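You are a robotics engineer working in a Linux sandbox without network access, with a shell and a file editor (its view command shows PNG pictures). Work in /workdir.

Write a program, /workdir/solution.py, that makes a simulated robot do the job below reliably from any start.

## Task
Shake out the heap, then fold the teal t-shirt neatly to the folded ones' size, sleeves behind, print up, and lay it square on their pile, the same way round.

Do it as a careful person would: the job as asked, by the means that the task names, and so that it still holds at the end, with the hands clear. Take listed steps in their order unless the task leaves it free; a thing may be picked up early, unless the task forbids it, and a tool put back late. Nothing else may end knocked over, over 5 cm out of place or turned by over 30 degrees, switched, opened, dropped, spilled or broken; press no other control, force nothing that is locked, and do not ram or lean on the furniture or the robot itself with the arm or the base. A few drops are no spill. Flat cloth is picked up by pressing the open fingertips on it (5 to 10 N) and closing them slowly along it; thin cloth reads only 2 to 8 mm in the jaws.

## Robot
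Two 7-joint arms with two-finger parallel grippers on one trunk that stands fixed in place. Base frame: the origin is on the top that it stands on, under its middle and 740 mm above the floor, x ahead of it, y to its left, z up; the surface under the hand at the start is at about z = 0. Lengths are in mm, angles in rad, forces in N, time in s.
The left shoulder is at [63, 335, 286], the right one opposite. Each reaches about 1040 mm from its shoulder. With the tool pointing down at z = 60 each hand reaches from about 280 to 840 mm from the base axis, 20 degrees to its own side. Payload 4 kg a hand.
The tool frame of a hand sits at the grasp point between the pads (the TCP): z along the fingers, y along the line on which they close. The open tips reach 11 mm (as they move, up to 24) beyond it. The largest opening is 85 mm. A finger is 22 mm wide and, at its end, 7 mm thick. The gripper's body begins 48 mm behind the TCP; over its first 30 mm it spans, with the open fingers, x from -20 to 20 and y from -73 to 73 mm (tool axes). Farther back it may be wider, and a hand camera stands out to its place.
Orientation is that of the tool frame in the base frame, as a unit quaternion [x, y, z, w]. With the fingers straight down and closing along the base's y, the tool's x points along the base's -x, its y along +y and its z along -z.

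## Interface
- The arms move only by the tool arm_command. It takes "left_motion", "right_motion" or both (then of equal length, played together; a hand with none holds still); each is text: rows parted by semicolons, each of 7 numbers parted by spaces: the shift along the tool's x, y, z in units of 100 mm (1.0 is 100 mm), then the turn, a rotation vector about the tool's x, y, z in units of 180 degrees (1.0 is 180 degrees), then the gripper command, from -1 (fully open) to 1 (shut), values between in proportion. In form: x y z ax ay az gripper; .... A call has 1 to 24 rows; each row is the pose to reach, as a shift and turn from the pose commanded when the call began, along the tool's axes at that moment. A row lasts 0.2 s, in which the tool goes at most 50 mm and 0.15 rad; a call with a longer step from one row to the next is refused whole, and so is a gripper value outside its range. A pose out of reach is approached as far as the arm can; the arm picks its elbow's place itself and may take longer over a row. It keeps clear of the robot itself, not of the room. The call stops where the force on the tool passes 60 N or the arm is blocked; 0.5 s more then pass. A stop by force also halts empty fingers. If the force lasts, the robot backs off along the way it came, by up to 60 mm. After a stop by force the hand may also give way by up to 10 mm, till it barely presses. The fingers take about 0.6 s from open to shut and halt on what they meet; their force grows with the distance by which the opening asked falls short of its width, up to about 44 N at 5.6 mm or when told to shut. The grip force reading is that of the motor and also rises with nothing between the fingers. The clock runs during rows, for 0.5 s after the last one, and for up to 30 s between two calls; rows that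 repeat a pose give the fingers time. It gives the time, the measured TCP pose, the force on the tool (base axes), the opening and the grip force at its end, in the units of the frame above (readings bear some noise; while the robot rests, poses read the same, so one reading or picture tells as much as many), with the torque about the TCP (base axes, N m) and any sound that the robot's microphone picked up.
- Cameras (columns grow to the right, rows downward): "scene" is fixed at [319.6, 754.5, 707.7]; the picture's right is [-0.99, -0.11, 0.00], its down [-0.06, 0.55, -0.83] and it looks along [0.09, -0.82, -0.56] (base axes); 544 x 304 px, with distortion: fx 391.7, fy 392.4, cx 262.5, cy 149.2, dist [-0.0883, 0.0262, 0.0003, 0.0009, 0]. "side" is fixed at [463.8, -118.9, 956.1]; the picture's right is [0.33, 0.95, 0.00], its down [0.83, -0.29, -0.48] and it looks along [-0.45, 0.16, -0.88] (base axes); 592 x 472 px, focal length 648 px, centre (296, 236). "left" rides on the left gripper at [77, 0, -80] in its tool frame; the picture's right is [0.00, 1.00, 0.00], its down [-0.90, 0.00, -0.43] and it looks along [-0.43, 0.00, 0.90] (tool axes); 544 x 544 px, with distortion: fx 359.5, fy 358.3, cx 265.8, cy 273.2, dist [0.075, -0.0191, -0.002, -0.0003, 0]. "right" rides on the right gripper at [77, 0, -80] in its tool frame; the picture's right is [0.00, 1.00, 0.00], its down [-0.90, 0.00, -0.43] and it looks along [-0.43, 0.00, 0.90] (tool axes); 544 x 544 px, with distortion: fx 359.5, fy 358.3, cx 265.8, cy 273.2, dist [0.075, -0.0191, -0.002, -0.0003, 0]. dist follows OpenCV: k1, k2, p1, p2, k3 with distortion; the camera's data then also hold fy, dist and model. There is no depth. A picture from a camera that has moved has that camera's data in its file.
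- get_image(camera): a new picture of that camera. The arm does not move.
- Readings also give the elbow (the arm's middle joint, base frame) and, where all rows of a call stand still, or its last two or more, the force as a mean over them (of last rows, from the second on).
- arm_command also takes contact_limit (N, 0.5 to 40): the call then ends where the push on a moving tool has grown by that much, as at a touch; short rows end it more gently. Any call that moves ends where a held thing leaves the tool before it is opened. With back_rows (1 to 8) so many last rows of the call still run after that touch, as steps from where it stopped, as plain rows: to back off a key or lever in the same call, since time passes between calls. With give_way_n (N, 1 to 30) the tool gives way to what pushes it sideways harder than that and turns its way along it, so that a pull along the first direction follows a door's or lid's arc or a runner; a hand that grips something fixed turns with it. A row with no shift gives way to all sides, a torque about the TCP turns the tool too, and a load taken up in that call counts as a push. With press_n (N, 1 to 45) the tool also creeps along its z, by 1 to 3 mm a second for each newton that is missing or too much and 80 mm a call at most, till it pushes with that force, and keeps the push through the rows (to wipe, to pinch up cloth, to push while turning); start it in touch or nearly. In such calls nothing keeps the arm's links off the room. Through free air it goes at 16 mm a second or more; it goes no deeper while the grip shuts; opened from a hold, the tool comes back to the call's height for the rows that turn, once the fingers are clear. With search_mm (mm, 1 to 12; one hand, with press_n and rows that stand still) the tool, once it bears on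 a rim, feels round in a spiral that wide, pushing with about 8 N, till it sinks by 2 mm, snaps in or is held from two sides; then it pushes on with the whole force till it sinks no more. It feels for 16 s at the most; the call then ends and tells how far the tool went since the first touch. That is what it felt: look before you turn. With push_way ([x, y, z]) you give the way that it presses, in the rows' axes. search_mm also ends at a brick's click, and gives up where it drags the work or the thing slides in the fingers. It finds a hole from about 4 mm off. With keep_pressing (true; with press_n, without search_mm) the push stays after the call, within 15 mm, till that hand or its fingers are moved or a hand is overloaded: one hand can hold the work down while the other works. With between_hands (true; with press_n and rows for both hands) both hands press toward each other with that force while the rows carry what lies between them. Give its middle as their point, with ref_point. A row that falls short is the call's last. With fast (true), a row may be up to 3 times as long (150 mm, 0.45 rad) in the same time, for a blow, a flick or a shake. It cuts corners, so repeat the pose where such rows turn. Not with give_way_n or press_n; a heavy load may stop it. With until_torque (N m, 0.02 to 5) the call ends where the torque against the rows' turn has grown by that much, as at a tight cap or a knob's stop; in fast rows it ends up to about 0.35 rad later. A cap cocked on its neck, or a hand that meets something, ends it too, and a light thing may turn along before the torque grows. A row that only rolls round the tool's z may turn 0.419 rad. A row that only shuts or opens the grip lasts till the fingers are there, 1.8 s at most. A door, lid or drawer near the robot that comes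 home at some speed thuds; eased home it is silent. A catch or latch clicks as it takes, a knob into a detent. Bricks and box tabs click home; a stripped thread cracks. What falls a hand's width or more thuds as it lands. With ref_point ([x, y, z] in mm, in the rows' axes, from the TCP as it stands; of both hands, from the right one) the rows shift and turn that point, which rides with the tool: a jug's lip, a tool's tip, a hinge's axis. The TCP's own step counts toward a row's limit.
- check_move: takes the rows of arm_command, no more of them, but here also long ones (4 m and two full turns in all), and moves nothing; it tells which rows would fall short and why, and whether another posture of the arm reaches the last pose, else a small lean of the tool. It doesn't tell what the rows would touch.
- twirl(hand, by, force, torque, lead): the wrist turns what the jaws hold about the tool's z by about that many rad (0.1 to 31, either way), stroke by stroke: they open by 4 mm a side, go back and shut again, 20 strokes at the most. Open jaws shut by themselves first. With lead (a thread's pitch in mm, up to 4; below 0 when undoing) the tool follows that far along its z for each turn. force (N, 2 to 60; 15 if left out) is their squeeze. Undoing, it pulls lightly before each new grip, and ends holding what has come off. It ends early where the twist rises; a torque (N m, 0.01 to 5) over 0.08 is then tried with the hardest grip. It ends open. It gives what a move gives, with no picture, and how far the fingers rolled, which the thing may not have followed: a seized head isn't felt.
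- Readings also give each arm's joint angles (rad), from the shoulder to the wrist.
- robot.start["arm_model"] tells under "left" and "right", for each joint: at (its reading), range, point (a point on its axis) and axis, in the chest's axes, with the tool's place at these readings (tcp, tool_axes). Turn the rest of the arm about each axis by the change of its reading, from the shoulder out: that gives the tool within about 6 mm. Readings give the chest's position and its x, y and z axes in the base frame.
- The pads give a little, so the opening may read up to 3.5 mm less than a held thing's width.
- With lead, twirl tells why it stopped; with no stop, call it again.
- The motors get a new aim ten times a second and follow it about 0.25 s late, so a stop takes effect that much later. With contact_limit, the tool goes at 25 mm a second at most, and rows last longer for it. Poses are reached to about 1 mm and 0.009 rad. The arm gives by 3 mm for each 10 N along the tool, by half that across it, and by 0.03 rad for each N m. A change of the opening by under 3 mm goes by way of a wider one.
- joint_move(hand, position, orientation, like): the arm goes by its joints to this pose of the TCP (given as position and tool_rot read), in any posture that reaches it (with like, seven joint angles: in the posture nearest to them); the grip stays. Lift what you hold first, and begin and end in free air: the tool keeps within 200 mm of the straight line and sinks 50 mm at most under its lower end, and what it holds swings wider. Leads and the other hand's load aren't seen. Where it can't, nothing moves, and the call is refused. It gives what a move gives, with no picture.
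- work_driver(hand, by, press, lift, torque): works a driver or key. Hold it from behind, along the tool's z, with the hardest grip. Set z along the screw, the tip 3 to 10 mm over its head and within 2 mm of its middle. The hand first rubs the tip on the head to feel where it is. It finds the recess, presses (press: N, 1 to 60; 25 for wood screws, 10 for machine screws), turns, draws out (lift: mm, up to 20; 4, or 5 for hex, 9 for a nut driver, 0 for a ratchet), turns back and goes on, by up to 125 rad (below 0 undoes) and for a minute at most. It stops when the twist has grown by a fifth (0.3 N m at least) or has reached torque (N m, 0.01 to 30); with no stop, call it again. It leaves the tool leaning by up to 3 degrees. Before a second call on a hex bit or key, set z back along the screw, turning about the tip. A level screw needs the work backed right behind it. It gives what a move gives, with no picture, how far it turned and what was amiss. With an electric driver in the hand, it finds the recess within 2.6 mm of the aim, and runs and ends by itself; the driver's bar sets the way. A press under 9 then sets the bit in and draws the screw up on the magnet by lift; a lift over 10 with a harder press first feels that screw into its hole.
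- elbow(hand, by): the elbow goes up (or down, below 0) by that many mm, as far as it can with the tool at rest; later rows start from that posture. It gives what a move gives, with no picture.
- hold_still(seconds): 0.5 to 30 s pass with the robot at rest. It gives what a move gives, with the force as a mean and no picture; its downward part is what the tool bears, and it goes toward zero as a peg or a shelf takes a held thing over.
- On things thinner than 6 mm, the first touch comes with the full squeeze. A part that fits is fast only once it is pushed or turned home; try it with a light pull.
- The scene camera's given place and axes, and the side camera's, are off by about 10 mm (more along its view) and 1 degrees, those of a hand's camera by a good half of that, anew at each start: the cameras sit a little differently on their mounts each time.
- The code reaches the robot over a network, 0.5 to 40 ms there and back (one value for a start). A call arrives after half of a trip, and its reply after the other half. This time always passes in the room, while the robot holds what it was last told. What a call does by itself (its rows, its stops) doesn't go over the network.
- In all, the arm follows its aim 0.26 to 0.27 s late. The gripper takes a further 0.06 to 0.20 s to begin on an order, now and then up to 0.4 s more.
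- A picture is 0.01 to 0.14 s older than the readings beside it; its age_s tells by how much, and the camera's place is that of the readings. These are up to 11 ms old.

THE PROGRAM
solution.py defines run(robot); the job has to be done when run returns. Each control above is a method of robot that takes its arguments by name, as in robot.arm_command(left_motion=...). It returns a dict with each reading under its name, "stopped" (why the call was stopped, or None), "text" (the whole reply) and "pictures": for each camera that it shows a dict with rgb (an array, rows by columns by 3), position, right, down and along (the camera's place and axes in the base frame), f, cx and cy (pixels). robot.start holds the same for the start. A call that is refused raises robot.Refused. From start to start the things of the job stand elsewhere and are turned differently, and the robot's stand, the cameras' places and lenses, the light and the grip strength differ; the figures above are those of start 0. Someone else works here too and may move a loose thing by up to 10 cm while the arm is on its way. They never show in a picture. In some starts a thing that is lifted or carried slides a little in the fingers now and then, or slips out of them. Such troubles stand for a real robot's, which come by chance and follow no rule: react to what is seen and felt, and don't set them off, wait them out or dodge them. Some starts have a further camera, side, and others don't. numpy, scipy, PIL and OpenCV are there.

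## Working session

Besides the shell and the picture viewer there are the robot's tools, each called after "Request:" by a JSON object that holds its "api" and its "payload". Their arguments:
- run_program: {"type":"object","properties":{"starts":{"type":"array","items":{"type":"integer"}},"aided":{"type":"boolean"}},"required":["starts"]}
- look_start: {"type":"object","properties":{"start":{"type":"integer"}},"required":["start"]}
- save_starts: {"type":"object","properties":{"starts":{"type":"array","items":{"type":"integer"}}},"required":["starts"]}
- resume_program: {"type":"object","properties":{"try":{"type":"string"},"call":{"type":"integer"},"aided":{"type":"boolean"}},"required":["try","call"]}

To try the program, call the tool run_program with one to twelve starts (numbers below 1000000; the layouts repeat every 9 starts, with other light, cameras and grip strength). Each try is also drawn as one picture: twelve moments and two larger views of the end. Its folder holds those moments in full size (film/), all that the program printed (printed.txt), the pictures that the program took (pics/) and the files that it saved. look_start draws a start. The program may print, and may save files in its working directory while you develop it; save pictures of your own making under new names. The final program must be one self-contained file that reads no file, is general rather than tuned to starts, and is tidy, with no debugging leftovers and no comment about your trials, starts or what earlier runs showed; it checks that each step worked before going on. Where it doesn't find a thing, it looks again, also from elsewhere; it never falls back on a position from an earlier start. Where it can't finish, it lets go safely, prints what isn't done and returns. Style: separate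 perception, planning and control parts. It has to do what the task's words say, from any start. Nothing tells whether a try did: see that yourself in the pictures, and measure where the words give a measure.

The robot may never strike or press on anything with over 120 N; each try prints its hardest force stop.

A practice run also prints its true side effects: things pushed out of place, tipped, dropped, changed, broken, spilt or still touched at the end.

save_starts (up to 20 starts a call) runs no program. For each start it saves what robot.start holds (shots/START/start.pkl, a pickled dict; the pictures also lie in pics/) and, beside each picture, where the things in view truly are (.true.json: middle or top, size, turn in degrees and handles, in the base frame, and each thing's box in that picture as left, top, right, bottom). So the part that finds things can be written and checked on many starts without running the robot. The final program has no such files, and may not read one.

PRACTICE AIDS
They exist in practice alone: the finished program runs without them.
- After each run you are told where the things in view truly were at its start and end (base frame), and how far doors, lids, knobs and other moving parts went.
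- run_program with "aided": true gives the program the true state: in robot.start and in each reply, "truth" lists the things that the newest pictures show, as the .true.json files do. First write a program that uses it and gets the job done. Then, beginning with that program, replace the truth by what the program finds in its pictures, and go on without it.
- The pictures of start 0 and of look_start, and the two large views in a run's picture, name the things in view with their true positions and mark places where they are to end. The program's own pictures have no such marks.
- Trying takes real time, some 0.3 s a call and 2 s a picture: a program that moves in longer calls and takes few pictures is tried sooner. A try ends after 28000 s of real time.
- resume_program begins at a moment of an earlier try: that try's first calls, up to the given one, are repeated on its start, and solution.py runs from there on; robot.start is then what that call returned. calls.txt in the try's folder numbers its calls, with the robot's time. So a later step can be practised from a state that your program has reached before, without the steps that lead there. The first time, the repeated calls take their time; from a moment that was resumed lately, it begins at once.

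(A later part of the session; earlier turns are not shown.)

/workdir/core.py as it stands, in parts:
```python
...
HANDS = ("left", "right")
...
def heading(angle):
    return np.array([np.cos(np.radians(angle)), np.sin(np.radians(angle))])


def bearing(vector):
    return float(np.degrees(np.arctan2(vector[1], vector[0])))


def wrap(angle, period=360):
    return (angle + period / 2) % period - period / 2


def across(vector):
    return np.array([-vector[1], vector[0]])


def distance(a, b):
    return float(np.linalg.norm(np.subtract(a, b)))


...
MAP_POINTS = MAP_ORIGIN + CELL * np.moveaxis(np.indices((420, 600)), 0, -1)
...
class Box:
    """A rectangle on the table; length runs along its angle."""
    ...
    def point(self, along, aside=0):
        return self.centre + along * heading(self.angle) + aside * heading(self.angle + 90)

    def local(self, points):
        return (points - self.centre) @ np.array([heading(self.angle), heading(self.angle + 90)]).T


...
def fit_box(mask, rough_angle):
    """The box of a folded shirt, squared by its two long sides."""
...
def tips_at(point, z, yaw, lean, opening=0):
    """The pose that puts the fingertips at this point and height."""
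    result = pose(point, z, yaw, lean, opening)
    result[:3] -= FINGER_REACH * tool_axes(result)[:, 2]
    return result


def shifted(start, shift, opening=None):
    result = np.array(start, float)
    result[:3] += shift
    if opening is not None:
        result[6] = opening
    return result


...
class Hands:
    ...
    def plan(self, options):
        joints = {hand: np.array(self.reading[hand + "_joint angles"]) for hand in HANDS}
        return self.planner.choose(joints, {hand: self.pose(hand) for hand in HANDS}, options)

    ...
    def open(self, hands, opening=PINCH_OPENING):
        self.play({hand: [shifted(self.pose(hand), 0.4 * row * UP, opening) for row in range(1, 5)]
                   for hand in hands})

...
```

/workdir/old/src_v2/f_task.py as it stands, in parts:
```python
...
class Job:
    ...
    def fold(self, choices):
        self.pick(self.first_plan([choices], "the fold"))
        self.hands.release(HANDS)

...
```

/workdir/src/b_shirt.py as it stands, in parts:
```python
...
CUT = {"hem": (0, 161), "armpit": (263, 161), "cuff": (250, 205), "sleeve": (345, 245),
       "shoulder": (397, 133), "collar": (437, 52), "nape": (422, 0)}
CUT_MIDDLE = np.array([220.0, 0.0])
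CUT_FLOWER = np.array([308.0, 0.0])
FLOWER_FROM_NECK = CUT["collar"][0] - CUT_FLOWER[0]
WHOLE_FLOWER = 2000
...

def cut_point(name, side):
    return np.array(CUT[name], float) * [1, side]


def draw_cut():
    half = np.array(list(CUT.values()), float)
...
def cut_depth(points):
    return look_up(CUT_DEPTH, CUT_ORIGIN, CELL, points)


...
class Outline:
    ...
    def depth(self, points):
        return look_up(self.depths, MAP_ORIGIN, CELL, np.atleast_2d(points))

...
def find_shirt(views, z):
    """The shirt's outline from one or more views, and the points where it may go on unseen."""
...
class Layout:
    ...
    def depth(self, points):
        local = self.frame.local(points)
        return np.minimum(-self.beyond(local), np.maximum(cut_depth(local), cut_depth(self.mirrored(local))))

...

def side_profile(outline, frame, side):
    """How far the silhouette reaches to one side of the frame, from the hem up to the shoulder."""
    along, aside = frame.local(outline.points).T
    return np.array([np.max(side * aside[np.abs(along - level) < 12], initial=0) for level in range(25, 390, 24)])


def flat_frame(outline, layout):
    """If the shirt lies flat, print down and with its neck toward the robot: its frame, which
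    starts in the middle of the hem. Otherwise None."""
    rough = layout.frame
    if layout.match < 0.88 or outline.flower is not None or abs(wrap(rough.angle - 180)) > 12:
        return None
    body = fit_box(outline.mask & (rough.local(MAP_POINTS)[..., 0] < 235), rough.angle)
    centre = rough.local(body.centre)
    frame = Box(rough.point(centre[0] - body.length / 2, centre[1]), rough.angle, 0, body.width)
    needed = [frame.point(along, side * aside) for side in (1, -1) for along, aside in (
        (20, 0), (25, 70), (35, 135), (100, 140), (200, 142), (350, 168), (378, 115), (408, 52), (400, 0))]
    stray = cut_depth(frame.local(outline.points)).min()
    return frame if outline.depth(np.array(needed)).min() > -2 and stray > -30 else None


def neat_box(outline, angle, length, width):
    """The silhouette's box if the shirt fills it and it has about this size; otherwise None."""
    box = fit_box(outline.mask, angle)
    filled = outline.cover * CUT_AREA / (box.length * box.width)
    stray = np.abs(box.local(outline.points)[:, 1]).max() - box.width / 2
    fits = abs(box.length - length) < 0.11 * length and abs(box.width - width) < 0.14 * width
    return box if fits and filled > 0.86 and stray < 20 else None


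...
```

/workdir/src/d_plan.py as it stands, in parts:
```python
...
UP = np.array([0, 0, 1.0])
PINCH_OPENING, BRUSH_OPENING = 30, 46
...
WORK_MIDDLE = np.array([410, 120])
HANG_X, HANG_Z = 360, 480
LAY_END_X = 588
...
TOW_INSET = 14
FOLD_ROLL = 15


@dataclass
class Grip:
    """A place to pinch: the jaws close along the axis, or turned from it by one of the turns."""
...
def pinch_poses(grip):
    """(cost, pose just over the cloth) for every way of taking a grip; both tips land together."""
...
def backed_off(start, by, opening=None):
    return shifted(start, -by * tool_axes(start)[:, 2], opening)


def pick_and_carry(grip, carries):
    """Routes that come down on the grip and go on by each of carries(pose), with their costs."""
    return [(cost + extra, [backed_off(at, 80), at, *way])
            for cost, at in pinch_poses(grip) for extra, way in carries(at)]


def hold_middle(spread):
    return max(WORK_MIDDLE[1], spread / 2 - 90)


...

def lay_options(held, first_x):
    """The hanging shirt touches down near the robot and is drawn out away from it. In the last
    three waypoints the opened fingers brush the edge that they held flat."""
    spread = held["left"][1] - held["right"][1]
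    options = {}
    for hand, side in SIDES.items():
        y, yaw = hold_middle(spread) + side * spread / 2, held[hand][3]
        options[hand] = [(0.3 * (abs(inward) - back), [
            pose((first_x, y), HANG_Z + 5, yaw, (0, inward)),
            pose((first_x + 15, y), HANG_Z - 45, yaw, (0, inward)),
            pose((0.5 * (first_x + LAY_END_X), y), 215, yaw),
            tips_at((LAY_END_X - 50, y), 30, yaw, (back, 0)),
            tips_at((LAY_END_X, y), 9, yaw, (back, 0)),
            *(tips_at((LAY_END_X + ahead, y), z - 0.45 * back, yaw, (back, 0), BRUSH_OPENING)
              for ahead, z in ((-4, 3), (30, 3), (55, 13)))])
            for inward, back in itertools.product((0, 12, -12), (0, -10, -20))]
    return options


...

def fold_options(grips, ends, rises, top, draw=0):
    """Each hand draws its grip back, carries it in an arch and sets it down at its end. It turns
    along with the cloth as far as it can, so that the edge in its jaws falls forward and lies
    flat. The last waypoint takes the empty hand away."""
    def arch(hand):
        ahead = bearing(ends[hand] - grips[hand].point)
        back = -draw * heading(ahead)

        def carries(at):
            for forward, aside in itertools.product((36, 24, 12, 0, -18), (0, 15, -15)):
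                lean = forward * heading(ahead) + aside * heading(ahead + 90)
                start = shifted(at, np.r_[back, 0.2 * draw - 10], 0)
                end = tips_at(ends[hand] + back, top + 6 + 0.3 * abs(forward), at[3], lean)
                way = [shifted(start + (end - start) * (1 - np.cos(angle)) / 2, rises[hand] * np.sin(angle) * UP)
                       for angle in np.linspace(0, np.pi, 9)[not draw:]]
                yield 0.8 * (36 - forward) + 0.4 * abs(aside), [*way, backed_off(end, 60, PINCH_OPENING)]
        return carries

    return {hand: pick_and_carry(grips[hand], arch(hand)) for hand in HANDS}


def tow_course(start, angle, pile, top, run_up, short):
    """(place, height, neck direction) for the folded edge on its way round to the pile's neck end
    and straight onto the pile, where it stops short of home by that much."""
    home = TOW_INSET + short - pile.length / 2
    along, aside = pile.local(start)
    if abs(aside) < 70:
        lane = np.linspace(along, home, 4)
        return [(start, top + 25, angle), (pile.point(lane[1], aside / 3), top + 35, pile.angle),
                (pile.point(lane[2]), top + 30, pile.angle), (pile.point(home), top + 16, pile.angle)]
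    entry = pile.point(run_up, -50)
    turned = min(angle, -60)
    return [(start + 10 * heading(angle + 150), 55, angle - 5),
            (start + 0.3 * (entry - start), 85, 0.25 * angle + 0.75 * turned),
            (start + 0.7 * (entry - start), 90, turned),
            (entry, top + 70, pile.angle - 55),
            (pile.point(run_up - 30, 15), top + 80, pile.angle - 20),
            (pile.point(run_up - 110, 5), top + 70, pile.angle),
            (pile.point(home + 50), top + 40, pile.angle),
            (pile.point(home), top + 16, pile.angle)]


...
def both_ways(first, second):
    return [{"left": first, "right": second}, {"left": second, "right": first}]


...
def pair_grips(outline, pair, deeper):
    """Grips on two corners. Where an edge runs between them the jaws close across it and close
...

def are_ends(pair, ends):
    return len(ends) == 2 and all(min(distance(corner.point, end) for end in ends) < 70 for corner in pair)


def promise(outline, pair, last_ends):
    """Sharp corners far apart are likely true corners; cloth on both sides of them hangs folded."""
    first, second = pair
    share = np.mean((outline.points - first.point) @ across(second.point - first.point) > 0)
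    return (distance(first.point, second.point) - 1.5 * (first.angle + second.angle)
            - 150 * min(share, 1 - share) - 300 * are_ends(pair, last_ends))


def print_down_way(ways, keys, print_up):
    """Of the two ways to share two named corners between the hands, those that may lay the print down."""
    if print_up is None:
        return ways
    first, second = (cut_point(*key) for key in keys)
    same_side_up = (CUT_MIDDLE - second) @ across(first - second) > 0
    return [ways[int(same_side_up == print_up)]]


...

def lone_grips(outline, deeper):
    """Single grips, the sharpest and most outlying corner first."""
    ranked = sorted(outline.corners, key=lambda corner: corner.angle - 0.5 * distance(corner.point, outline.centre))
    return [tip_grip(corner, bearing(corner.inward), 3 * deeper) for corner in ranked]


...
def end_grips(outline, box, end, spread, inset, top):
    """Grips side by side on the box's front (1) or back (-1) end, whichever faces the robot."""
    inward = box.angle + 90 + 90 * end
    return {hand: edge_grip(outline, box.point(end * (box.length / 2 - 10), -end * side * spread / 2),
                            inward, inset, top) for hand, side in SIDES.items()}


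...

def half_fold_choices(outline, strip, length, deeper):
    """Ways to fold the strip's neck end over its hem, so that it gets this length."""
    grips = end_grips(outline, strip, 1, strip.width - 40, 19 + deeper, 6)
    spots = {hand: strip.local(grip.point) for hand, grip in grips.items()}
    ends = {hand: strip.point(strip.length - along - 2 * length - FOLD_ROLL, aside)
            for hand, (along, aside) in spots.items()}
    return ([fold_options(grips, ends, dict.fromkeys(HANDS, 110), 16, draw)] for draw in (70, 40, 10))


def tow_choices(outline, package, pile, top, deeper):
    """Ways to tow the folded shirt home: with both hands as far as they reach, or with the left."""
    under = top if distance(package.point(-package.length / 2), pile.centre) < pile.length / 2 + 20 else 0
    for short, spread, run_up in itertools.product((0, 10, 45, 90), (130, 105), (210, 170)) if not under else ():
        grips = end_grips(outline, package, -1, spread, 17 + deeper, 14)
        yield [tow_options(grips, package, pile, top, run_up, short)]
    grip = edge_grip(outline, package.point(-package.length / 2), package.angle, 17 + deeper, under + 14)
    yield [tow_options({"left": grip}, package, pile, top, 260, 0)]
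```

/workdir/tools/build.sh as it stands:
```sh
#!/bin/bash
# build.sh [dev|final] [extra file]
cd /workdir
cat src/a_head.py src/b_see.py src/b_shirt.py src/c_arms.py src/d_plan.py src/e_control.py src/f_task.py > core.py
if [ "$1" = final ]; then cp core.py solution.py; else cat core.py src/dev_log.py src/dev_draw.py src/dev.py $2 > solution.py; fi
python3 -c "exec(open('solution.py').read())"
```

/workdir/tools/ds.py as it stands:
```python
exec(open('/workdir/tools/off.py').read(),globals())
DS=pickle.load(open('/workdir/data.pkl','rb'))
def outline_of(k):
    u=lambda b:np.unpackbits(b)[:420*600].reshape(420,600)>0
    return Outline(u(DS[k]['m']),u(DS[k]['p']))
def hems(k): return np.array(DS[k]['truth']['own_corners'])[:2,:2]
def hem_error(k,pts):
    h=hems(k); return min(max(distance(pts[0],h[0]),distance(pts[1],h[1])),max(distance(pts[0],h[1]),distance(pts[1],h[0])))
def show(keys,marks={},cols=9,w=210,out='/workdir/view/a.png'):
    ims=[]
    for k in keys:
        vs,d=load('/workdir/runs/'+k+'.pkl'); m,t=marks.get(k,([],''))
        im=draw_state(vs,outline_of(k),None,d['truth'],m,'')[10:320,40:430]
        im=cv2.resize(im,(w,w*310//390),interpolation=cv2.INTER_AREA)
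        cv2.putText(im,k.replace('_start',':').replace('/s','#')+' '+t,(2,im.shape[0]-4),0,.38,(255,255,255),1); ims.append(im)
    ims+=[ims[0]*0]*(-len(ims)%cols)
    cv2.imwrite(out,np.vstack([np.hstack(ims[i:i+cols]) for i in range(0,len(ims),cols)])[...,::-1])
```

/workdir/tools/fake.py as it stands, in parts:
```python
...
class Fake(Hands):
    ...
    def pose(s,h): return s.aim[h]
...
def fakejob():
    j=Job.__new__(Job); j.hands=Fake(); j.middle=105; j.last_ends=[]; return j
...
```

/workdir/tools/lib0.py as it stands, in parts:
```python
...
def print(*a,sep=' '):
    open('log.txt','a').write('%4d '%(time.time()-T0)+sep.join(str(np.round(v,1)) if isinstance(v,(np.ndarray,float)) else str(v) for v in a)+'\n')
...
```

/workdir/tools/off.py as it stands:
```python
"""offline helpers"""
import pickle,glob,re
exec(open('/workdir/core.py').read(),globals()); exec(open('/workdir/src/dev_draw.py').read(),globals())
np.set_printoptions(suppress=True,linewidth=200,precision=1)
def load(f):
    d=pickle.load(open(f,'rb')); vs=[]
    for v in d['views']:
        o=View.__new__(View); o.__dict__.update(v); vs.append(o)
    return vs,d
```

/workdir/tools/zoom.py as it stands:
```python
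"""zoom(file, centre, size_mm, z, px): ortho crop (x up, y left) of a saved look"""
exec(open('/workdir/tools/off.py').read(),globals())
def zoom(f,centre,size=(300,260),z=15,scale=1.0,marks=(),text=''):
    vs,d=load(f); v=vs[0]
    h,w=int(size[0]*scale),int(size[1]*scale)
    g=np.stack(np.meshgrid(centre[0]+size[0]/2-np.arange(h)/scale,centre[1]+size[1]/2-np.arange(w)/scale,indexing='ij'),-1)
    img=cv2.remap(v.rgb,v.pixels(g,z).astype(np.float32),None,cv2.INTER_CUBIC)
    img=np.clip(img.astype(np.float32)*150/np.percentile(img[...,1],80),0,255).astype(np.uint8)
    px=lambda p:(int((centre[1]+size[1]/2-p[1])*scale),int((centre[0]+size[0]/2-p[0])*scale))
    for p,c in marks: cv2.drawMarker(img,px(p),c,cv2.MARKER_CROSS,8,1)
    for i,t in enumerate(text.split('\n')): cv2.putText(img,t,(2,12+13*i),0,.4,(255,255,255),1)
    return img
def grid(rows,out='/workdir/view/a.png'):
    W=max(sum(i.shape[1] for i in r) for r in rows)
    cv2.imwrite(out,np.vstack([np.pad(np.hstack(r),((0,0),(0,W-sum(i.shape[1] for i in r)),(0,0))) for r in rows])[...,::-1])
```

```bash
cd /workdir && grep -l "check_move" runs/*/calls.txt | head; grep -n -i "check_move" -A3 runs/010_start0/solution.py | head -20; grep -h -i "reach\|row" runs/010_start0/log.txt runs/00[2-9]*/log.txt runs/00[2-9]*/printed.txt 2>/dev/null | cut -c1-330 | sort -u | head -14; cat /tmp/t4.py
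```

```text
runs/002_start0/calls.txt
runs/010_start0/calls.txt
runs/010_start1/calls.txt
runs/010_start2/calls.txt
runs/010_start3/calls.txt
runs/010_start4/calls.txt
runs/010_start5/calls.txt
runs/010_start6/calls.txt
runs/010_start7/calls.txt
runs/010_start8/calls.txt
312:        try: t=robot.check_move(**{h+'_motion':H.rows(h,paths[h][0]) for h in HANDS})['text']
313-        except robot.Refused as e: t='REF '+str(e)
314-        chk.append((joints,paths,gap,{h:B[h][1][0] for h in HANDS},t))
315-    _pk.dump((out,chk),open('data.pkl','wb')); log('done')
  32 elbow 29.1 ([320.0, 111.0, 499.0, -180.0, -12.0, -0.0, 85.0], [58.6, 338.0, 706.7]) ([430.0, -150.0, 230.0, -180.0, 0.0, -0.0, 85.0], [181.5, -268.7, 686.7]) right hand out of reach, approached as far as the arm can: row 1
  36 elbow 34.2 ([319.0, 111.0, 499.0, -180.0, -12.0, -0.0, 85.0], [56.1, 336.7, 706.4]) ([430.0, -150.0, 230.0, -180.0, 0.0, -0.0, 85.0], [172.8, -263.6, 685.2]) right hand out of reach, approached as far as the arm can: row 1
 284 STOP stopped in row 9 (right hand): the arm was blocked (upper arm on something outside); the commanded pose is now the measured one
 284 up t 169.9 left [575.8, 117.1, 278.5] w 4.0 gf 45.3 F [0.3, -0.2, 0.8] el [355.5, 260.5, 578.5] stop stopped in row 9 (right hand): the arm was blocked (upper arm on something outside); the commanded pose is now the measured one
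STOP stopped in row 13 (right hand): the arm was blocked (upper arm on something outside); the commanded pose is now the measured one
STOP stopped in row 13 (right hand): the arm was blocked; the commanded pose is now the measured one
STOP stopped in row 3 (right hand): the arm was blocked (upper arm on something outside); the commanded pose is now the measured one
STOP stopped in row 5 (left hand): the arm was blocked; the commanded pose is now the measured one
dict_keys(['stopped', 'text', 'clock', 'left_position', 'left_tool_rot', 'left_wrist_force', 'left_torque', 'left_gripper_width', 'left_grip_force', 'left_joint angles', 'left_elbow', 'right_position', 'right_tool_rot', 'right_wrist_force', 'right_torque', 'right_gripper_width', 'right_grip_force', 'right_joint angles', 'right_e
left (180, 530, 50) every row is in reach
left (280, 530, 50) every row is in reach
left (80, 530, 50) left hand would fall short: row 1 (row 1: joint 4 at its end (1 is at the shoulder); short by 96.0 mm and 0.0 rad; no clear posture reaches the last pose from here; it does with the tool turned by [-0.262, 0.0, 0.0] rad about the base axes)
right (150, 0, 10) every row is in reach
right (280, 450, 50) every row is in reach
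exec(open('/workdir/tools/off.py').read()); exec(open('/workdir/tools/fake.py').read())
vs,d=load('/workdir/runs/025_start7/s02.pkl'); o,_=find_shirt(vs,15); 
j=fakejob(); j.pile=Box(**d['pile']); j.pile_top=33
pk=neat_box(o,side_direction(o.mask,0),223,186); print(pk)
def show(r):
    for h,v in r.items(): print('  ',h,v[[1,-6,-3,-1],:6].round().astype(int).tolist())
piles=[]
for f in sorted(glob.glob('/workdir/runs/011_start?/s01.pkl')): piles.append(Box(**pickle.load(open(f,'rb'))['pile']))
for pile in piles:
    t=time.process_time()
    for k,ch in enumerate(tow_choices(o,pk,pile,42,0)):
        r=j.best_plan(ch)
        if r: print(pile.centre.round(),round(pile.angle),'choice',k,round(time.process_time()-t,1)); show(r); break
    else: print('none',pile)

    for p in (*round_trip(pile.point(-20)),camera_over(pile.point(-20)+(70,0),500),camera_over(pile.point(60),500)):
        if not j.hands.plan({'left':[(0,[camera_over(LOOKOUTS[0],560),p])]}): print('   unreachable',p)
vs,d=load('/workdir/runs/026_start7/s01.pkl'); o,_=find_shirt(vs,60); pk=fit_box(o.mask,8)
pile=Box(j.pile.point(-40),8,218,178); r=j.first_plan(tow_choices(o,pk,pile,42,0),'x'); print(r['left'].round())
print([bool(j.hands.plan({'left':[(0,[camera_over(p,560)])]})) for p in LOOKOUTS])
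```

```bash
cd /workdir && python3 - <<'E'
import re
s=open('src/b_shirt.py').read()
a=s.index('@dataclass\nclass Layout:'); b=s.index('def side_profile(')
s=s[:a]+'''def hem_misfit(outline, frame):
    """How unlike a hem the stretch of outline across the frame's start is: a hem has no notch, two
    parallel sides lead from it to a wider part, and any print lies in line with its middle."""
    ends = [frame.point(0, side * frame.width / 2) for side in (1, -1)]
    edge = np.abs(outline.depth(np.linspace(*ends, 21)[2:-2]))
    steps = np.arange(20, 151, 10)[:, None]
    sides = min(sum(np.abs(outline.depth(end + steps * heading(frame.angle + skew))).mean() for end in ends)
                for skew in range(-18, 19, 6))
    along, aside = frame.local(outline.points).T
    bulge = np.abs(aside[along < 120]).max() - frame.width / 2
    flower = CUT_FLOWER if outline.flower is None else frame.local(outline.flower)
    misplaced = max(abs(flower[1]) - 50, 0) + max(150 - flower[0], 0)
    if edge.max() > 60:
        return np.inf
    return 8 * (edge.max() - edge.mean()) + 2 * sides + bulge + misplaced - 0.3 * np.ptp(aside) - 50 * outline.cover


def find_hem(outline):
    """If both corners of the hem show: a frame that starts midway between them and points to the neck."""
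    frames = [Box((first.point + second.point) / 2, bearing(across(second.point - first.point)), 0,
                  distance(first.point, second.point)) for first, second in itertools.permutations(outline.corners, 2)]
    rated = [(hem_misfit(outline, frame), frame) for frame in frames
             if 220 < frame.width < 360 and frame.local(outline.centre)[0] > 0]
    misfit, frame = min(rated, key=lambda pair: pair[0], default=(np.inf, None))
    return frame if misfit < -20 else None


def hem_corner(outline, hem, side):
    return min(outline.corners, key=lambda corner: distance(corner.point, hem.point(0, side * hem.width / 2)))


def sleeve_corner(outline, hem, side):
    """The most outlying corner on one side of the upper part, or None."""
    spots = [(hem.local(corner.point) * [1, side], corner) for corner in outline.corners]
    rated = [(aside + 0.3 * along - 0.3 * corner.angle, corner) for (along, aside), corner in spots
             if along > 180 and aside > 100]
    return max(rated, key=lambda pair: pair[0], default=(0, None))[1]


def print_is_up(outline, hem):
    """Whether the print side is up at the hem; None where the chest is folded over and hides it.
    A flower that shows only in part is taken to be on a fold."""
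    if outline.flower_area > WHOLE_FLOWER:
        return True
    return False if outline.flower is not None or hem.local(outline.points)[:, 0].max() > 345 else None


'''+s[b:]
a=s.index('def flat_frame('); b=s.index('def neat_box(')
s=s[:a]+'''def flat_frame(outline, hem):
    """If the shirt lies flat, print down and with its neck toward the robot: its frame, which
    starts in the middle of the hem. Otherwise None."""
    if hem is None or outline.cover < 0.82 or outline.flower is not None or abs(wrap(hem.angle - 180)) > 15:
        return None
    angle = bearing(outline.centre - hem.centre)
    body = fit_box(outline.mask & (hem.local(MAP_POINTS)[..., 0] < 235), angle)
    frame = Box(body.point(-body.length / 2), angle, 0, body.width)
    needed = [frame.point(along, side * aside) for side in (1, -1) for along, aside in (
        (20, 0), (25, 70), (35, 135), (100, 140), (200, 142), (345, 145), (370, 115), (400, 52), (398, 0))]
    stray = cut_depth(frame.local(outline.points)).min()
    return frame if outline.depth(np.array(needed)).min() > -2 and stray > -30 else None


'''+s[b:]
s=s.replace("CUT_MIDDLE = np.array([220.0, 0.0])\n","")
s=s.replace('''def cut_point(name, side):
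    return np.array(CUT[name], float) * [1, side]


''','')
open('src/b_shirt.py','w').write(s)

s=open('src/d_plan.py').read()
a=s.index('def print_down_way('); b=s.index('def lone_grips(')
s=s[:a]+'''def print_down_first(outline, ways, print_up):
    """Of the two ways to share grips between the hands: those that may lay the print down, and the rest."""
    if print_up is None:
        return ways, []
    left, right = (ways[0][hand].point for hand in HANDS)
    turns_over = (outline.centre - right) @ across(left - right) < 0
    first, second = ways if turns_over == print_up else ways[::-1]
    return [first], [second]


def opening_holds(outline, hem, last_ends, deeper):
    """Two-handed holds that should open the shirt further, the most promising first, as (whether it
    is on the hem, ways to share its grips between the hands). The hem is taken so that the print
    will go down; a hold on one side brings the hem round to where that can be done."""
    def ways(pair):
        return both_ways(*pair_grips(outline, pair, deeper))

    if hem:
        corners = [hem_corner(outline, hem, side) for side in (1, -1)]
        sides = [(corner, sleeve_corner(outline, hem, side)) for corner, side in zip(corners, (1, -1))]
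        named = [(pair is corners, print_down_first(outline, ways(pair), print_is_up(outline, hem)))
                 for pair in (corners, *sides) if pair[1] and not are_ends(pair, last_ends)]
        for rank, on_hem in ((0, True), (0, False), (1, False), (1, True)):
            yield on_hem, [way for kind, ranked in named if kind == on_hem for way in ranked[rank]]
    pairs = sorted(itertools.combinations(outline.corners, 2), key=lambda pair: -promise(outline, pair, last_ends))
    for pair in pairs[:6]:
        if distance(pair[0].point, pair[1].point) > 190:
            yield False, ways(pair)


'''+s[b:]
open('src/d_plan.py','w').write(s)
E
tools/build.sh final; cat > /tmp/d9.py <<'E'
exec(open('/workdir/tools/ds.py').read())
import collections
flat=[];near=[];C=collections.defaultdict(list); t0=0
for k in DS:
    o=outline_of(k); h=find_hem(o); t=DS[k]['truth']
    if h:
        f=flat_frame(o,h)
        if f:
            hm=hems(k).mean(0); flat.append(k); print(k,'angle %.1f hem %.1f truth %.1f'%(f.angle%360,h.angle%360,bearing(np.array(t['neck'][:2])-hm)%360),f.centre,round(f.width),hm)
        elif o.flower is None and abs(wrap(h.angle-180))<25 and o.cover>.75: near.append(k)
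    elif o.span>320:
        le=DS[k]['last_ends']
        pr=max(itertools.combinations(o.corners,2),key=lambda p:promise(o,p,le))
        keys=np.array(t['own_corners']+[t['neck']])[:,:2]; names=['H0','H1','S0','S1','N']; got=[]
        for c in pr:
            d=np.linalg.norm(keys-c.point,axis=1); got.append(names[d.argmin()] if d.min()<70 else '?')
        a,b=sorted(got)
        ty='hem' if (a,b)==('H0','H1') else 'sleeves' if (a,b)==('S0','S1') else (('diag' if a[1]==b[1] else 'side') if a[0]=='H' and b[0]=='S' else a[0]+b[0])
        if k[:3]=='027': C[('after lay' if len(le) else 'after toss',ty)].append(k[9:])
for c in sorted(C): print(c,len(C[c]),*C[c])
show(near+[k for c in C if c[0]=='after lay' and c[1] not in('side','sleeves','hem') for k in ['027_start'+x for x in C[c]]])
E
python3 /tmp/d9.py
```

```text
027_start18/s09 angle 181.4 hem 180.0 truth 180.9 [614.9 122.3] 317 [614.5 128.5]
027_start19/s07 angle 180.1 hem 179.7 truth 179.9 [618.7 113.4] 312 [610.5 108.5]
027_start20/s07 angle 182.5 hem 184.2 truth 184.2 [620.3 122.4] 315 [620. 124.]
027_start21/s05 angle 180.7 hem 178.7 truth 182.2 [620.3 126. ] 316 [609. 129.]
027_start22/s11 angle 181.5 hem 175.4 truth 182.5 [609.7 138.9] 311 [597.5 137.5]
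027_start23/s14 angle 189.2 hem 187.0 truth 190.4 [654.4 125.1] 311 [629.  129.5]
027_start24/s08 angle 182.4 hem 181.1 truth 182.6 [612.5 121.8] 318 [612.5 126.5]
027_start24/s11 angle 181.2 hem 180.3 truth 180.1 [612.5 121.4] 292 [596.5 115. ]
027_start25/s05 angle 179.1 hem 176.2 truth 179.9 [600.4 121.5] 307 [578.  120.5]
027_start27/s05 angle 183.6 hem 181.2 truth 185.3 [616.5 125. ] 318 [614.5 128.5]
027_start28/s07 angle 177.9 hem 177.5 truth 179.2 [612.8 129. ] 312 [610.5 130.5]
027_start28/s12 angle 179.7 hem 179.4 truth 180.6 [621.9 114.4] 312 [614.5 120.5]
027_start29/s05 angle 181.8 hem 183.1 truth 181.6 [627.1 116.6] 321 [630.5 115.5]
('after lay', '?H') 2 22/s04 29/s14
('after lay', '?S') 1 25/s13
('after lay', 'HN') 6 19/s16 23/s07 26/s07 29/s03 29/s11 29/s12
('after lay', 'diag') 17 19/s03 19/s04 19/s05 20/s04 21/s03 21/s16 22/s05 23/s05 25/s07 25/s09 25/s11 26/s04 26/s05 27/s03 28/s04 29/s04 29/s15
('after lay', 'sleeves') 7 20/s03 23/s03 23/s11 24/s03 26/s03 26/s11 28/s05
('after toss', '??') 1 18/s03
('after toss', '?H') 1 26/s06
('after toss', '?N') 2 26/s09 28/s03
('after toss', '?S') 1 20/s13
('after toss', 'HN') 6 18/s05 19/s15 21/s13 22/s07 28/s10 29/s10
('after toss', 'diag') 13 18/s02 19/s02 19/s14 20/s02 21/s02 23/s02 23/s06 23/s10 24/s02 26/s02 27/s02 28/s02 29/s02
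('after toss', 'sleeves') 5 20/s15 22/s02 25/s02 25/s10 25/s12
```

View /workdir/view/a.png

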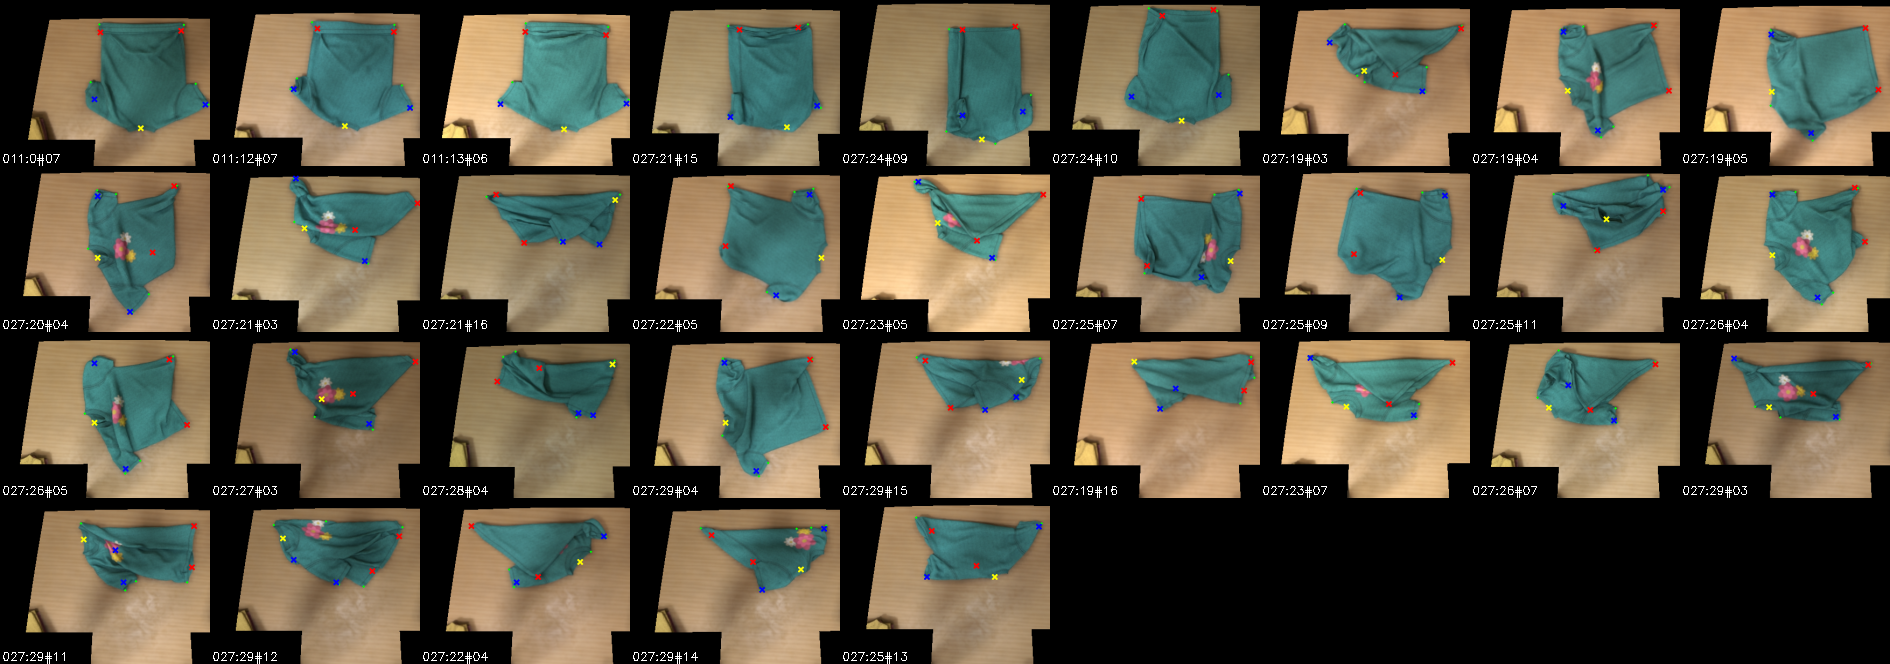

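```bash
cd /workdir && cat > /tmp/d10.py <<'E'
exec(open('/workdir/tools/ds.py').read())
import collections
O={k:outline_of(k) for k in DS}
B={}
for k,o in O.items():
    frames=[Box((a.point+b.point)/2,bearing(across(b.point-a.point)),0,distance(a.point,b.point)) for a,b in itertools.permutations(o.corners,2)]
    r=[(hem_misfit(o,f)+50*o.cover,f) for f in frames if 220<f.width<360 and f.local(o.centre)[0]>0]
    if r:
        m,f=min(r,key=lambda p:p[0]); B[k]=(m,o.cover,hem_error(k,[f.point(0,s*f.width/2) for s in (1,-1)]))
for c in (50,150,250,350):
    print(c,[(th,sum(m-c*(cv-.6)<th and e<70 for m,cv,e in B.values()),sum(m-c*(cv-.6)<th and e>=70 for m,cv,e in B.values())) for th in (0,10,20,30,45)])
print(sorted((round(m),round(cv,2),int(e),k[9:]) for k,(m,cv,e) in B.items() if -10<m<140 and cv>.58))
def label(k,pr):
    t=DS[k]['truth']; keys=np.array(t['own_corners']+[t['neck']])[:,:2]; names=['H0','H1','S0','S1','N']; got=[]
    for c in pr:
        d=np.linalg.norm(keys-c.point,axis=1); got.append(names[d.argmin()] if d.min()<70 else '?')
    a,b=sorted(got)
    return 'hem' if (a,b)==('H0','H1') else 'sleeves' if (a,b)==('S0','S1') else (('diag' if a[1]==b[1] else 'side') if a[0]=='H' and b[0]=='S' else a[0]+b[0])
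ks=[k for k in DS if len(DS[k]['last_ends'])==2 and O[k].span>320 and (k not in B or B[k][0]-250*(B[k][1]-.6)>=20)]
for wd,ws,wh,ideal in itertools.product((0.5,1),(0.5,1,1.5),(0.5,1),(280,310)):
    def pm(k,pair):
        le=DS[k]['last_ends']; a,b=pair
        held=[min(distance(c.point,e) for e in le)<70 for c in pair]
        span=distance(a.point,b.point)
        if sum(held)!=1 or span<190: return -1e4
        free=pair[held[0]]
        return wh*(le[0][0]-free.point[0])-wd*abs(span-ideal)-ws*(a.angle+b.angle)
    print(wd,ws,wh,ideal,dict(collections.Counter(label(k,max(itertools.combinations(O[k].corners,2),key=lambda p:pm(k,p))) for k in ks).most_common()))
E
python3 /tmp/d10.py
```

```text
50 [(0, np.int64(79), np.int64(1)), (10, np.int64(79), np.int64(1)), (20, np.int64(81), np.int64(2)), (30, np.int64(81), np.int64(4)), (45, np.int64(82), np.int64(7))]
150 [(0, np.int64(80), np.int64(1)), (10, np.int64(81), np.int64(2)), (20, np.int64(81), np.int64(3)), (30, np.int64(82), np.int64(4)), (45, np.int64(83), np.int64(4))]
250 [(0, np.int64(81), np.int64(3)), (10, np.int64(81), np.int64(3)), (20, np.int64(82), np.int64(3)), (30, np.int64(84), np.int64(3)), (45, np.int64(84), np.int64(4))]
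350 [(0, np.int64(81), np.int64(3)), (10, np.int64(83), np.int64(3)), (20, np.int64(83), np.int64(3)), (30, np.int64(84), np.int64(3)), (45, np.int64(84), np.int64(4))]
[(27, np.float64(0.73), 308, '26/s05'), (30, np.float64(0.85), 6, '19/s05'), (31, np.float64(0.85), 58, '25/s09'), (35, np.float64(0.76), 347, '19/s04'), (51, np.float64(0.81), 7, '29/s04'), (69, np.float64(0.78), 29, '25/s07'), (81, np.float64(0.81), 26, '22/s05'), (92, np.float64(0.72), 310, '26/s04'), (99, np.float64(0.76), 357, '26/s11'), (122, np.float64(0.58), 265, '26/s03')]
0.5 0.5 0.5 280 {'side': 23, 'NS': 6, 'diag': 2, 'hem': 2, '?N': 1, '?H': 1, '?S': 1}
0.5 0.5 0.5 310 {'side': 24, 'NS': 4, 'diag': 4, '?H': 2, 'sleeves': 1, '?S': 1}
0.5 0.5 1 280 {'side': 23, 'NS': 5, 'diag': 4, '?S': 2, '?N': 1, 'hem': 1}
0.5 0.5 1 310 {'side': 24, 'diag': 6, 'NS': 4, 'sleeves': 1, '?S': 1}
0.5 1 0.5 280 {'side': 22, 'NS': 6, 'diag': 3, '?H': 2, '?N': 1, 'hem': 1, '?S': 1}
0.5 1 0.5 310 {'side': 24, 'diag': 4, 'NS': 3, '?H': 2, '?N': 1, 'sleeves': 1, '?S': 1}
0.5 1 1 280 {'side': 22, 'NS': 6, 'diag': 5, '?S': 2, '?N': 1}
0.5 1 1 310 {'side': 24, 'diag': 6, 'NS': 4, 'sleeves': 1, '?S': 1}
0.5 1.5 0.5 280 {'side': 24, 'NS': 5, 'diag': 4, '?N': 1, 'hem': 1, '?H': 1}
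0.5 1.5 0.5 310 {'side': 24, 'diag': 5, 'NS': 3, '?N': 1, 'sleeves': 1, '?S': 1, '?H': 1}
0.5 1.5 1 280 {'side': 24, 'NS': 5, 'diag': 5, '?N': 1, '?S': 1}
0.5 1.5 1 310 {'side': 24, 'diag': 6, 'NS': 3, '?N': 1, 'sleeves': 1, '?S': 1}
1 0.5 0.5 280 {'side': 18, 'NS': 10, 'hem': 3, '?N': 2, '?H': 1, 'sleeves': 1, '?S': 1}
1 0.5 0.5 310 {'side': 20, 'NS': 10, 'diag': 2, '?H': 2, '?N': 1, 'hem': 1}
1 0.5 1 280 {'side': 18, 'NS': 9, 'hem': 3, '?N': 2, 'sleeves': 2, 'diag': 1, '?S': 1}
1 0.5 1 310 {'side': 21, 'NS': 8, 'diag': 2, '?N': 1, 'sleeves': 1, '?S': 1, 'hem': 1, '?H': 1}
1 1 0.5 280 {'side': 22, 'NS': 9, 'hem': 2, '?N': 1, '?H': 1, '?S': 1}
1 1 0.5 310 {'side': 23, 'NS': 6, 'diag': 3, '?H': 2, '?N': 1, 'sleeves': 1}
1 1 1 280 {'side': 23, 'NS': 6, 'diag': 2, 'hem': 2, '?N': 1, '?H': 1, '?S': 1}
1 1 1 310 {'side': 24, 'NS': 4, 'diag': 4, '?H': 2, 'sleeves': 1, '?S': 1}
1 1.5 0.5 280 {'side': 22, 'NS': 7, 'diag': 3, '?N': 1, '?H': 1, 'hem': 1, '?S': 1}
1 1.5 0.5 310 {'side': 24, 'diag': 4, 'NS': 3, '?H': 2, '?N': 1, 'sleeves': 1, 'hem': 1}
1 1.5 1 280 {'side': 22, 'NS': 6, 'diag': 3, '?H': 2, '?N': 1, 'hem': 1, '?S': 1}
1 1.5 1 310 {'side': 24, 'diag': 4, 'NS': 3, '?H': 2, '?N': 1, 'sleeves': 1, '?S': 1}
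```

```bash
cd /workdir && python3 - <<'E'
s=open('src/b_shirt.py').read()
s=s.replace("- 0.3 * np.ptp(aside) - 50 * outline.cover","- 0.3 * np.ptp(aside) - 300 * outline.cover").replace("misfit < -20 else","misfit < -150 else")
open('src/b_shirt.py','w').write(s)
s=open('src/d_plan.py').read()
a=s.index('def are_ends('); b=s.index('def print_down_first(')
s=s[:a]+'''def were_held(corners, last_ends):
    return [any(distance(corner.point, end) < 70 for end in last_ends) for corner in corners]


def promise(outline, pair, last_ends):
    """Sharp corners far apart are likely true corners; cloth on both sides of them hangs folded.
    Best is a corner that was just held, with one that hung from it by the length of an edge."""
    first, second = pair
    span, bluntness = distance(first.point, second.point), first.angle + second.angle
    held = sum(were_held(pair, last_ends))
    if held == 1:
        return 1000 + abs(first.point[0] - second.point[0]) - abs(span - 310) - 2 * bluntness
    share = np.mean((outline.points - first.point) @ across(second.point - first.point) > 0)
    return span - 1.5 * bluntness - 150 * min(share, 1 - share) - 150 * held


'''+s[b:]
s=s.replace("if pair[1] and not are_ends(pair, last_ends)]","if pair[1] and not all(were_held(pair, last_ends))]")
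s=s.replace('''    pairs = sorted(itertools.combinations(outline.corners, 2), key=lambda pair: -promise(outline, pair, last_ends))
    for pair in pairs[:6]:
        if distance(pair[0].point, pair[1].point) > 190:
            yield False, ways(pair)
''','''    pairs = [pair for pair in itertools.combinations(outline.corners, 2) if distance(pair[0].point, pair[1].point) > 190]
    for pair in sorted(pairs, key=lambda pair: -promise(outline, pair, last_ends))[:6]:
        yield False, ways(pair)
''')
s=s.replace('''def lay_options(held, first_x):
    """The hanging shirt touches down near the robot and is drawn out away from it. In the last
    three waypoints the opened fingers brush the edge that they held flat."""''','''def lay_options(held, first_x, hanging):
    """The shirt, which hangs down by this much, touches down near the robot and is drawn out away
    from it. In the last three waypoints the opened fingers brush the edge that they held flat."""''')
s=s.replace('''            pose((first_x + 15, y), HANG_Z - 45, yaw, (0, inward)),
            pose((0.5 * (first_x + LAY_END_X), y), 215, yaw),''','''            pose((first_x + 15, y), hanging, yaw, (0, inward)),
            pose((0.5 * (first_x + LAY_END_X), y), hanging / 2, yaw),''')
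s=s.replace("return max(WORK_MIDDLE[1], spread / 2 - 90)","return max(WORK_MIDDLE[1], spread / 2 - 65)")
a=s.index('def fold_options('); b=s.index('def tow_course(')
s=s[:a]+'''def fold_options(grips, ends, rises, top, draw=0, lift=0):
    """Each hand draws its grip back and up, carries it over in an arch and sets it down at its end.
    It turns along with the cloth as far as it can, so that the edge in its jaws falls forward and
    lies flat. The last waypoint takes the empty hand away."""
    def arch(hand):
        ahead = bearing(ends[hand] - grips[hand].point)

        def carries(at):
            start = shifted(at, np.r_[-draw * heading(ahead), lift - 10], 0)
            for forward, aside in itertools.product((36, 24, 12, 0, -18), (0, 15, -15)):
                lean = forward * heading(ahead) + aside * heading(ahead + 90)
                end = tips_at(ends[hand], top + 6 + 0.3 * abs(forward), at[3], lean)
                way = [shifted(start + (end - start) * (1 - np.cos(angle)) / 2, rises[hand] * np.sin(angle) * UP)
                       for angle in np.linspace(0, np.pi, 9)[not lift:]]
                yield 0.8 * (36 - forward) + 0.4 * abs(aside), [*way, backed_off(end, 60, PINCH_OPENING)]
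        return carries

    return {hand: pick_and_carry(grips[hand], arch(hand)) for hand in HANDS}


'''+s[b:]
a=s.index('def half_fold_choices('); b=s.index('def tow_choices(')
s=s[:a]+'''def half_fold_choices(outline, strip, length, deeper):
    """Ways to fold the strip's neck end over its hem, so that it gets this length. The neck end is
    first drawn back and lifted; the hem slides after it, which leaves the hands room to turn."""
    grips = end_grips(outline, strip, 1, strip.width - 48, 14 + deeper, 6)
    spots = {hand: strip.local(grip.point) for hand, grip in grips.items()}
    needed = np.clip(strip.point(-strip.length / 2)[0] - HALF_FOLD_HEM_X - HEM_SLIDE, 0, 80)
    for draw in (needed, needed / 2, 0):
        ends = {hand: strip.point(strip.length - along - 2 * length - FOLD_ROLL + draw + HEM_SLIDE, aside)
                for hand, (along, aside) in spots.items()}
        yield [fold_options(grips, ends, dict.fromkeys(HANDS, 50), 16, draw, HALF_FOLD_LIFT)]


'''+s[b:]
s=s.replace("FOLD_ROLL = 15\n","FOLD_ROLL = 15\nHALF_FOLD_LIFT, HEM_SLIDE, HALF_FOLD_HEM_X = 170, 75, 485\n")
open('src/d_plan.py','w').write(s)
E
tools/build.sh final; cat > /tmp/t6.py <<'E'
exec(open('/workdir/tools/off.py').read()); exec(open('/workdir/tools/fake.py').read())
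j=fakejob()
for r,n in (('18',11),('19',9),('20',9),('21',7),('24',13),('27',7),('28',9),('28',14),('29',7)):
    vs,d=load('/workdir/runs/027_start%s/s%02d.pkl'%(r,n)); o,_=find_shirt(vs,6); strip=fit_box(o.mask,180); t=time.process_time()
    for k,ch in enumerate(half_fold_choices(o,strip,216,0)):
        p=j.hands.plan(ch[0])
        if p: print(r,k,round(p[0]),round(time.process_time()-t,1),*[v[[1,2,-2],:6].round().astype(int).tolist() for v in p[1].values()],sep=' '); break
    else: print(r,'none')
E
python3 /tmp/t6.py
```

```text
18 0 84 2.0 [[201, 173, 40, -269, 0, -10], [142, 171, 200, -269, 0, -10], [499, 183, 51, -269, 24, 1]] [[220, 44, 39, -269, 0, -18], [161, 42, 199, -269, 0, -18], [486, 51, 50, -269, 24, -14]]
19 0 47 0.7 [[231, 176, 40, -91, 0, -10], [169, 177, 200, -91, 0, -10], [485, 174, 51, -91, 24, -1]] [[219, 51, 39, -271, 0, -18], [157, 52, 199, -271, 0, -18], [490, 46, 50, -271, 24, -16]]
20 0 60 1.1 [[211, 137, 40, -265, 0, 0], [143, 131, 200, -265, 0, 0], [489, 169, 50, -265, 23, 17]] [[230, 11, 39, -265, 2, -18], [163, 5, 199, -265, 2, -18], [493, 37, 50, -265, 25, -13]]
21 0 79 1.7 [[214, 175, 40, -270, 0, -10], [151, 174, 200, -270, 0, -10], [490, 181, 51, -270, 24, 0]] [[215, 48, 39, -270, 0, -18], [152, 47, 199, -270, 0, -18], [491, 51, 50, -270, 24, -15]]
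24 0 82 1.8 [[223, 186, 40, -270, 0, -10], [165, 186, 200, -270, 0, -10], [499, 188, 51, -270, 24, 0]] [[218, 58, 39, -270, 0, -18], [159, 59, 199, -270, 0, -18], [503, 58, 50, -270, 24, -15]]
27 0 51 0.6 [[232, 182, 40, -90, 0, -10], [171, 181, 200, -90, 0, -10], [482, 186, 51, -90, 24, 0]] [[205, 58, 40, -270, 0, -10], [144, 57, 200, -270, 0, -10], [505, 62, 49, -270, 12, 0]]
28 none
28 0 47 0.6 [[227, 190, 40, -93, -1, -10], [158, 194, 200, -93, -1, -10], [482, 179, 51, -93, 24, -1]] [[214, 68, 40, -273, -1, -10], [145, 72, 200, -273, -1, -10], [480, 55, 51, -273, 24, -1]]
29 0 46 0.6 [[229, 165, 40, -91, 0, -10], [149, 165, 200, -91, 0, -10], [493, 166, 51, -91, 24, 0]] [[223, 41, 40, -271, 0, -10], [143, 41, 200, -271, 0, -10], [497, 42, 51, -271, 24, 0]]
```

```bash
cd /workdir && python3 - <<'E'
s=open('src/d_plan.py').read()
s=s.replace("HALF_FOLD_LIFT, HEM_SLIDE, HALF_FOLD_HEM_X = 170, 75, 485","HALF_FOLD_LIFT, HEM_SLIDE, HALF_FOLD_HEM_X = 200, 100, 460")
s=s.replace("itertools.product((36, 24, 12, 0, -18), (0, 15, -15))","itertools.product((36, 30, 24, 12, 0, -18), (0, 15, -15))")
s=s.replace("dict.fromkeys(HANDS, 50), 16, draw","dict.fromkeys(HANDS, 40), 16, draw")
open('src/d_plan.py','w').write(s)
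E
tools/build.sh final; python3 /tmp/t6.py; cat > /tmp/t7.py <<'E'
exec(open('/workdir/tools/zoom.py').read()); exec(open('/workdir/tools/fake.py').read())
j=fakejob()
vs,d=load('/workdir/runs/027_start28/s09.pkl'); o,_=find_shirt(vs,6); strip=fit_box(o.mask,180); print(strip)
g=end_grips(o,strip,1,strip.width-48,14,6); print(g)
for h in HANDS:
    for c,at in pinch_poses(g[h]):
        p=j.hands.plan({h:[(0,[backed_off(at,80),at])]}); print(h,at.round()[:6],p and round(p[0]))
E
python3 /tmp/t7.py
```

```text
18 0 80 2.3 [[201, 173, 40, -269, 0, -10], [142, 171, 230, -269, 0, -10], [474, 183, 51, -269, 24, 1]] [[220, 44, 39, -269, 0, -18], [161, 42, 229, -269, 0, -18], [463, 50, 51, -269, 30, -14]]
19 0 38 0.8 [[231, 176, 40, -91, 0, -10], [169, 177, 230, -91, 0, -10], [460, 174, 51, -91, 24, -1]] [[219, 51, 39, -271, 0, -18], [157, 52, 229, -271, 0, -18], [468, 52, 52, -271, 30, -1]]
20 0 66 2.0 [[211, 137, 40, -265, 0, 0], [143, 131, 230, -265, 0, 0], [466, 167, 51, -265, 28, 18]] [[230, 15, 40, -265, 1, -10], [163, 8, 230, -265, 1, -10], [470, 41, 52, -265, 30, 3]]
21 0 70 2.1 [[214, 175, 40, -270, 0, -10], [151, 174, 230, -270, 0, -10], [468, 181, 52, -270, 30, 0]] [[215, 48, 39, -270, 0, -18], [152, 47, 229, -270, 0, -18], [469, 51, 51, -270, 30, -15]]
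24 0 82 2.5 [[223, 186, 40, -270, 0, -10], [165, 186, 230, -270, 0, -10], [474, 188, 51, -270, 24, 0]] [[218, 58, 39, -270, 0, -18], [159, 59, 229, -270, 0, -18], [478, 58, 50, -270, 24, -15]]
27 0 40 0.7 [[232, 182, 40, -90, 0, -10], [171, 181, 230, -90, 0, -10], [460, 186, 52, -90, 30, 0]] [[205, 58, 40, -270, 0, -10], [144, 57, 230, -270, 0, -10], [485, 62, 51, -270, 24, 0]]
28 none
28 0 37 0.8 [[227, 190, 40, -93, -1, -10], [158, 194, 230, -93, -1, -10], [459, 180, 52, -93, 30, -2]] [[214, 68, 40, -273, -1, -10], [145, 72, 230, -273, -1, -10], [457, 57, 52, -273, 30, -2]]
29 0 43 0.8 [[229, 165, 40, -91, 0, -10], [149, 165, 230, -91, 0, -10], [470, 167, 52, -91, 30, 0]] [[223, 37, 39, -271, 0, -18], [143, 38, 229, -271, 0, -18], [472, 43, 51, -271, 24, 0]]
Box(centre=array([398.3, 130.6]), angle=np.float64(175.80082973874548), length=np.float64(428.9764469882157), width=np.float64(167.3859533913552))
{'left': Grip(point=array([204.7, 204.7]), axis=np.float64(355.8008297387455), top=6, turns=(0,)), 'right': Grip(point=array([197. ,  85.6]), axis=np.float64(355.8008297387455), top=6, turns=(0,))}
left [ 205.  205.   40. -274.    0.    0.] None
left [ 205.  209.   40. -274.    1.   10.] None
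left [ 204.  201.   40. -274.   -1.  -10.] None
left [ 205.  212.   39. -274.    1.   18.] None
left [ 204.  197.   39. -274.   -1.  -18.] 0
left [ 206.  215.   38. -274.    2.   26.] None
left [ 204.  194.   38. -274.   -2.  -26.] 0
left [205. 205.  40. -94.  -0.  -0.] None
left [204. 201.  40. -94.  -1. -10.] None
left [205. 209.  40. -94.   1.  10.] None
left [204. 197.  39. -94.  -1. -18.] None
left [205. 212.  39. -94.   1.  18.] None
left [204. 194.  38. -94.  -2. -26.] None
left [206. 215.  38. -94.   2.  26.] None
right [ 197.   86.   40. -274.    0.    0.] 0
right [ 197.   90.   40. -274.    1.   10.] 0
right [ 197.   81.   40. -274.   -1.  -10.] 0
right [ 198.   93.   39. -274.    1.   18.] 24
right [ 196.   78.   39. -274.   -1.  -18.] 0
right [ 198.   96.   38. -274.    2.   26.] None
right [ 196.   75.   38. -274.   -2.  -26.] 0
right [197.  86.  40. -94.  -0.  -0.] 0
right [197.  81.  40. -94.  -1. -10.] 0
right [197.  90.  40. -94.   1.  10.] 0
right [196.  78.  39. -94.  -1. -18.] 0
right [198.  93.  39. -94.   1.  18.] 24
right [196.  75.  38. -94.  -2. -26.] 0
right [198.  96.  38. -94.   2.  26.] None
```

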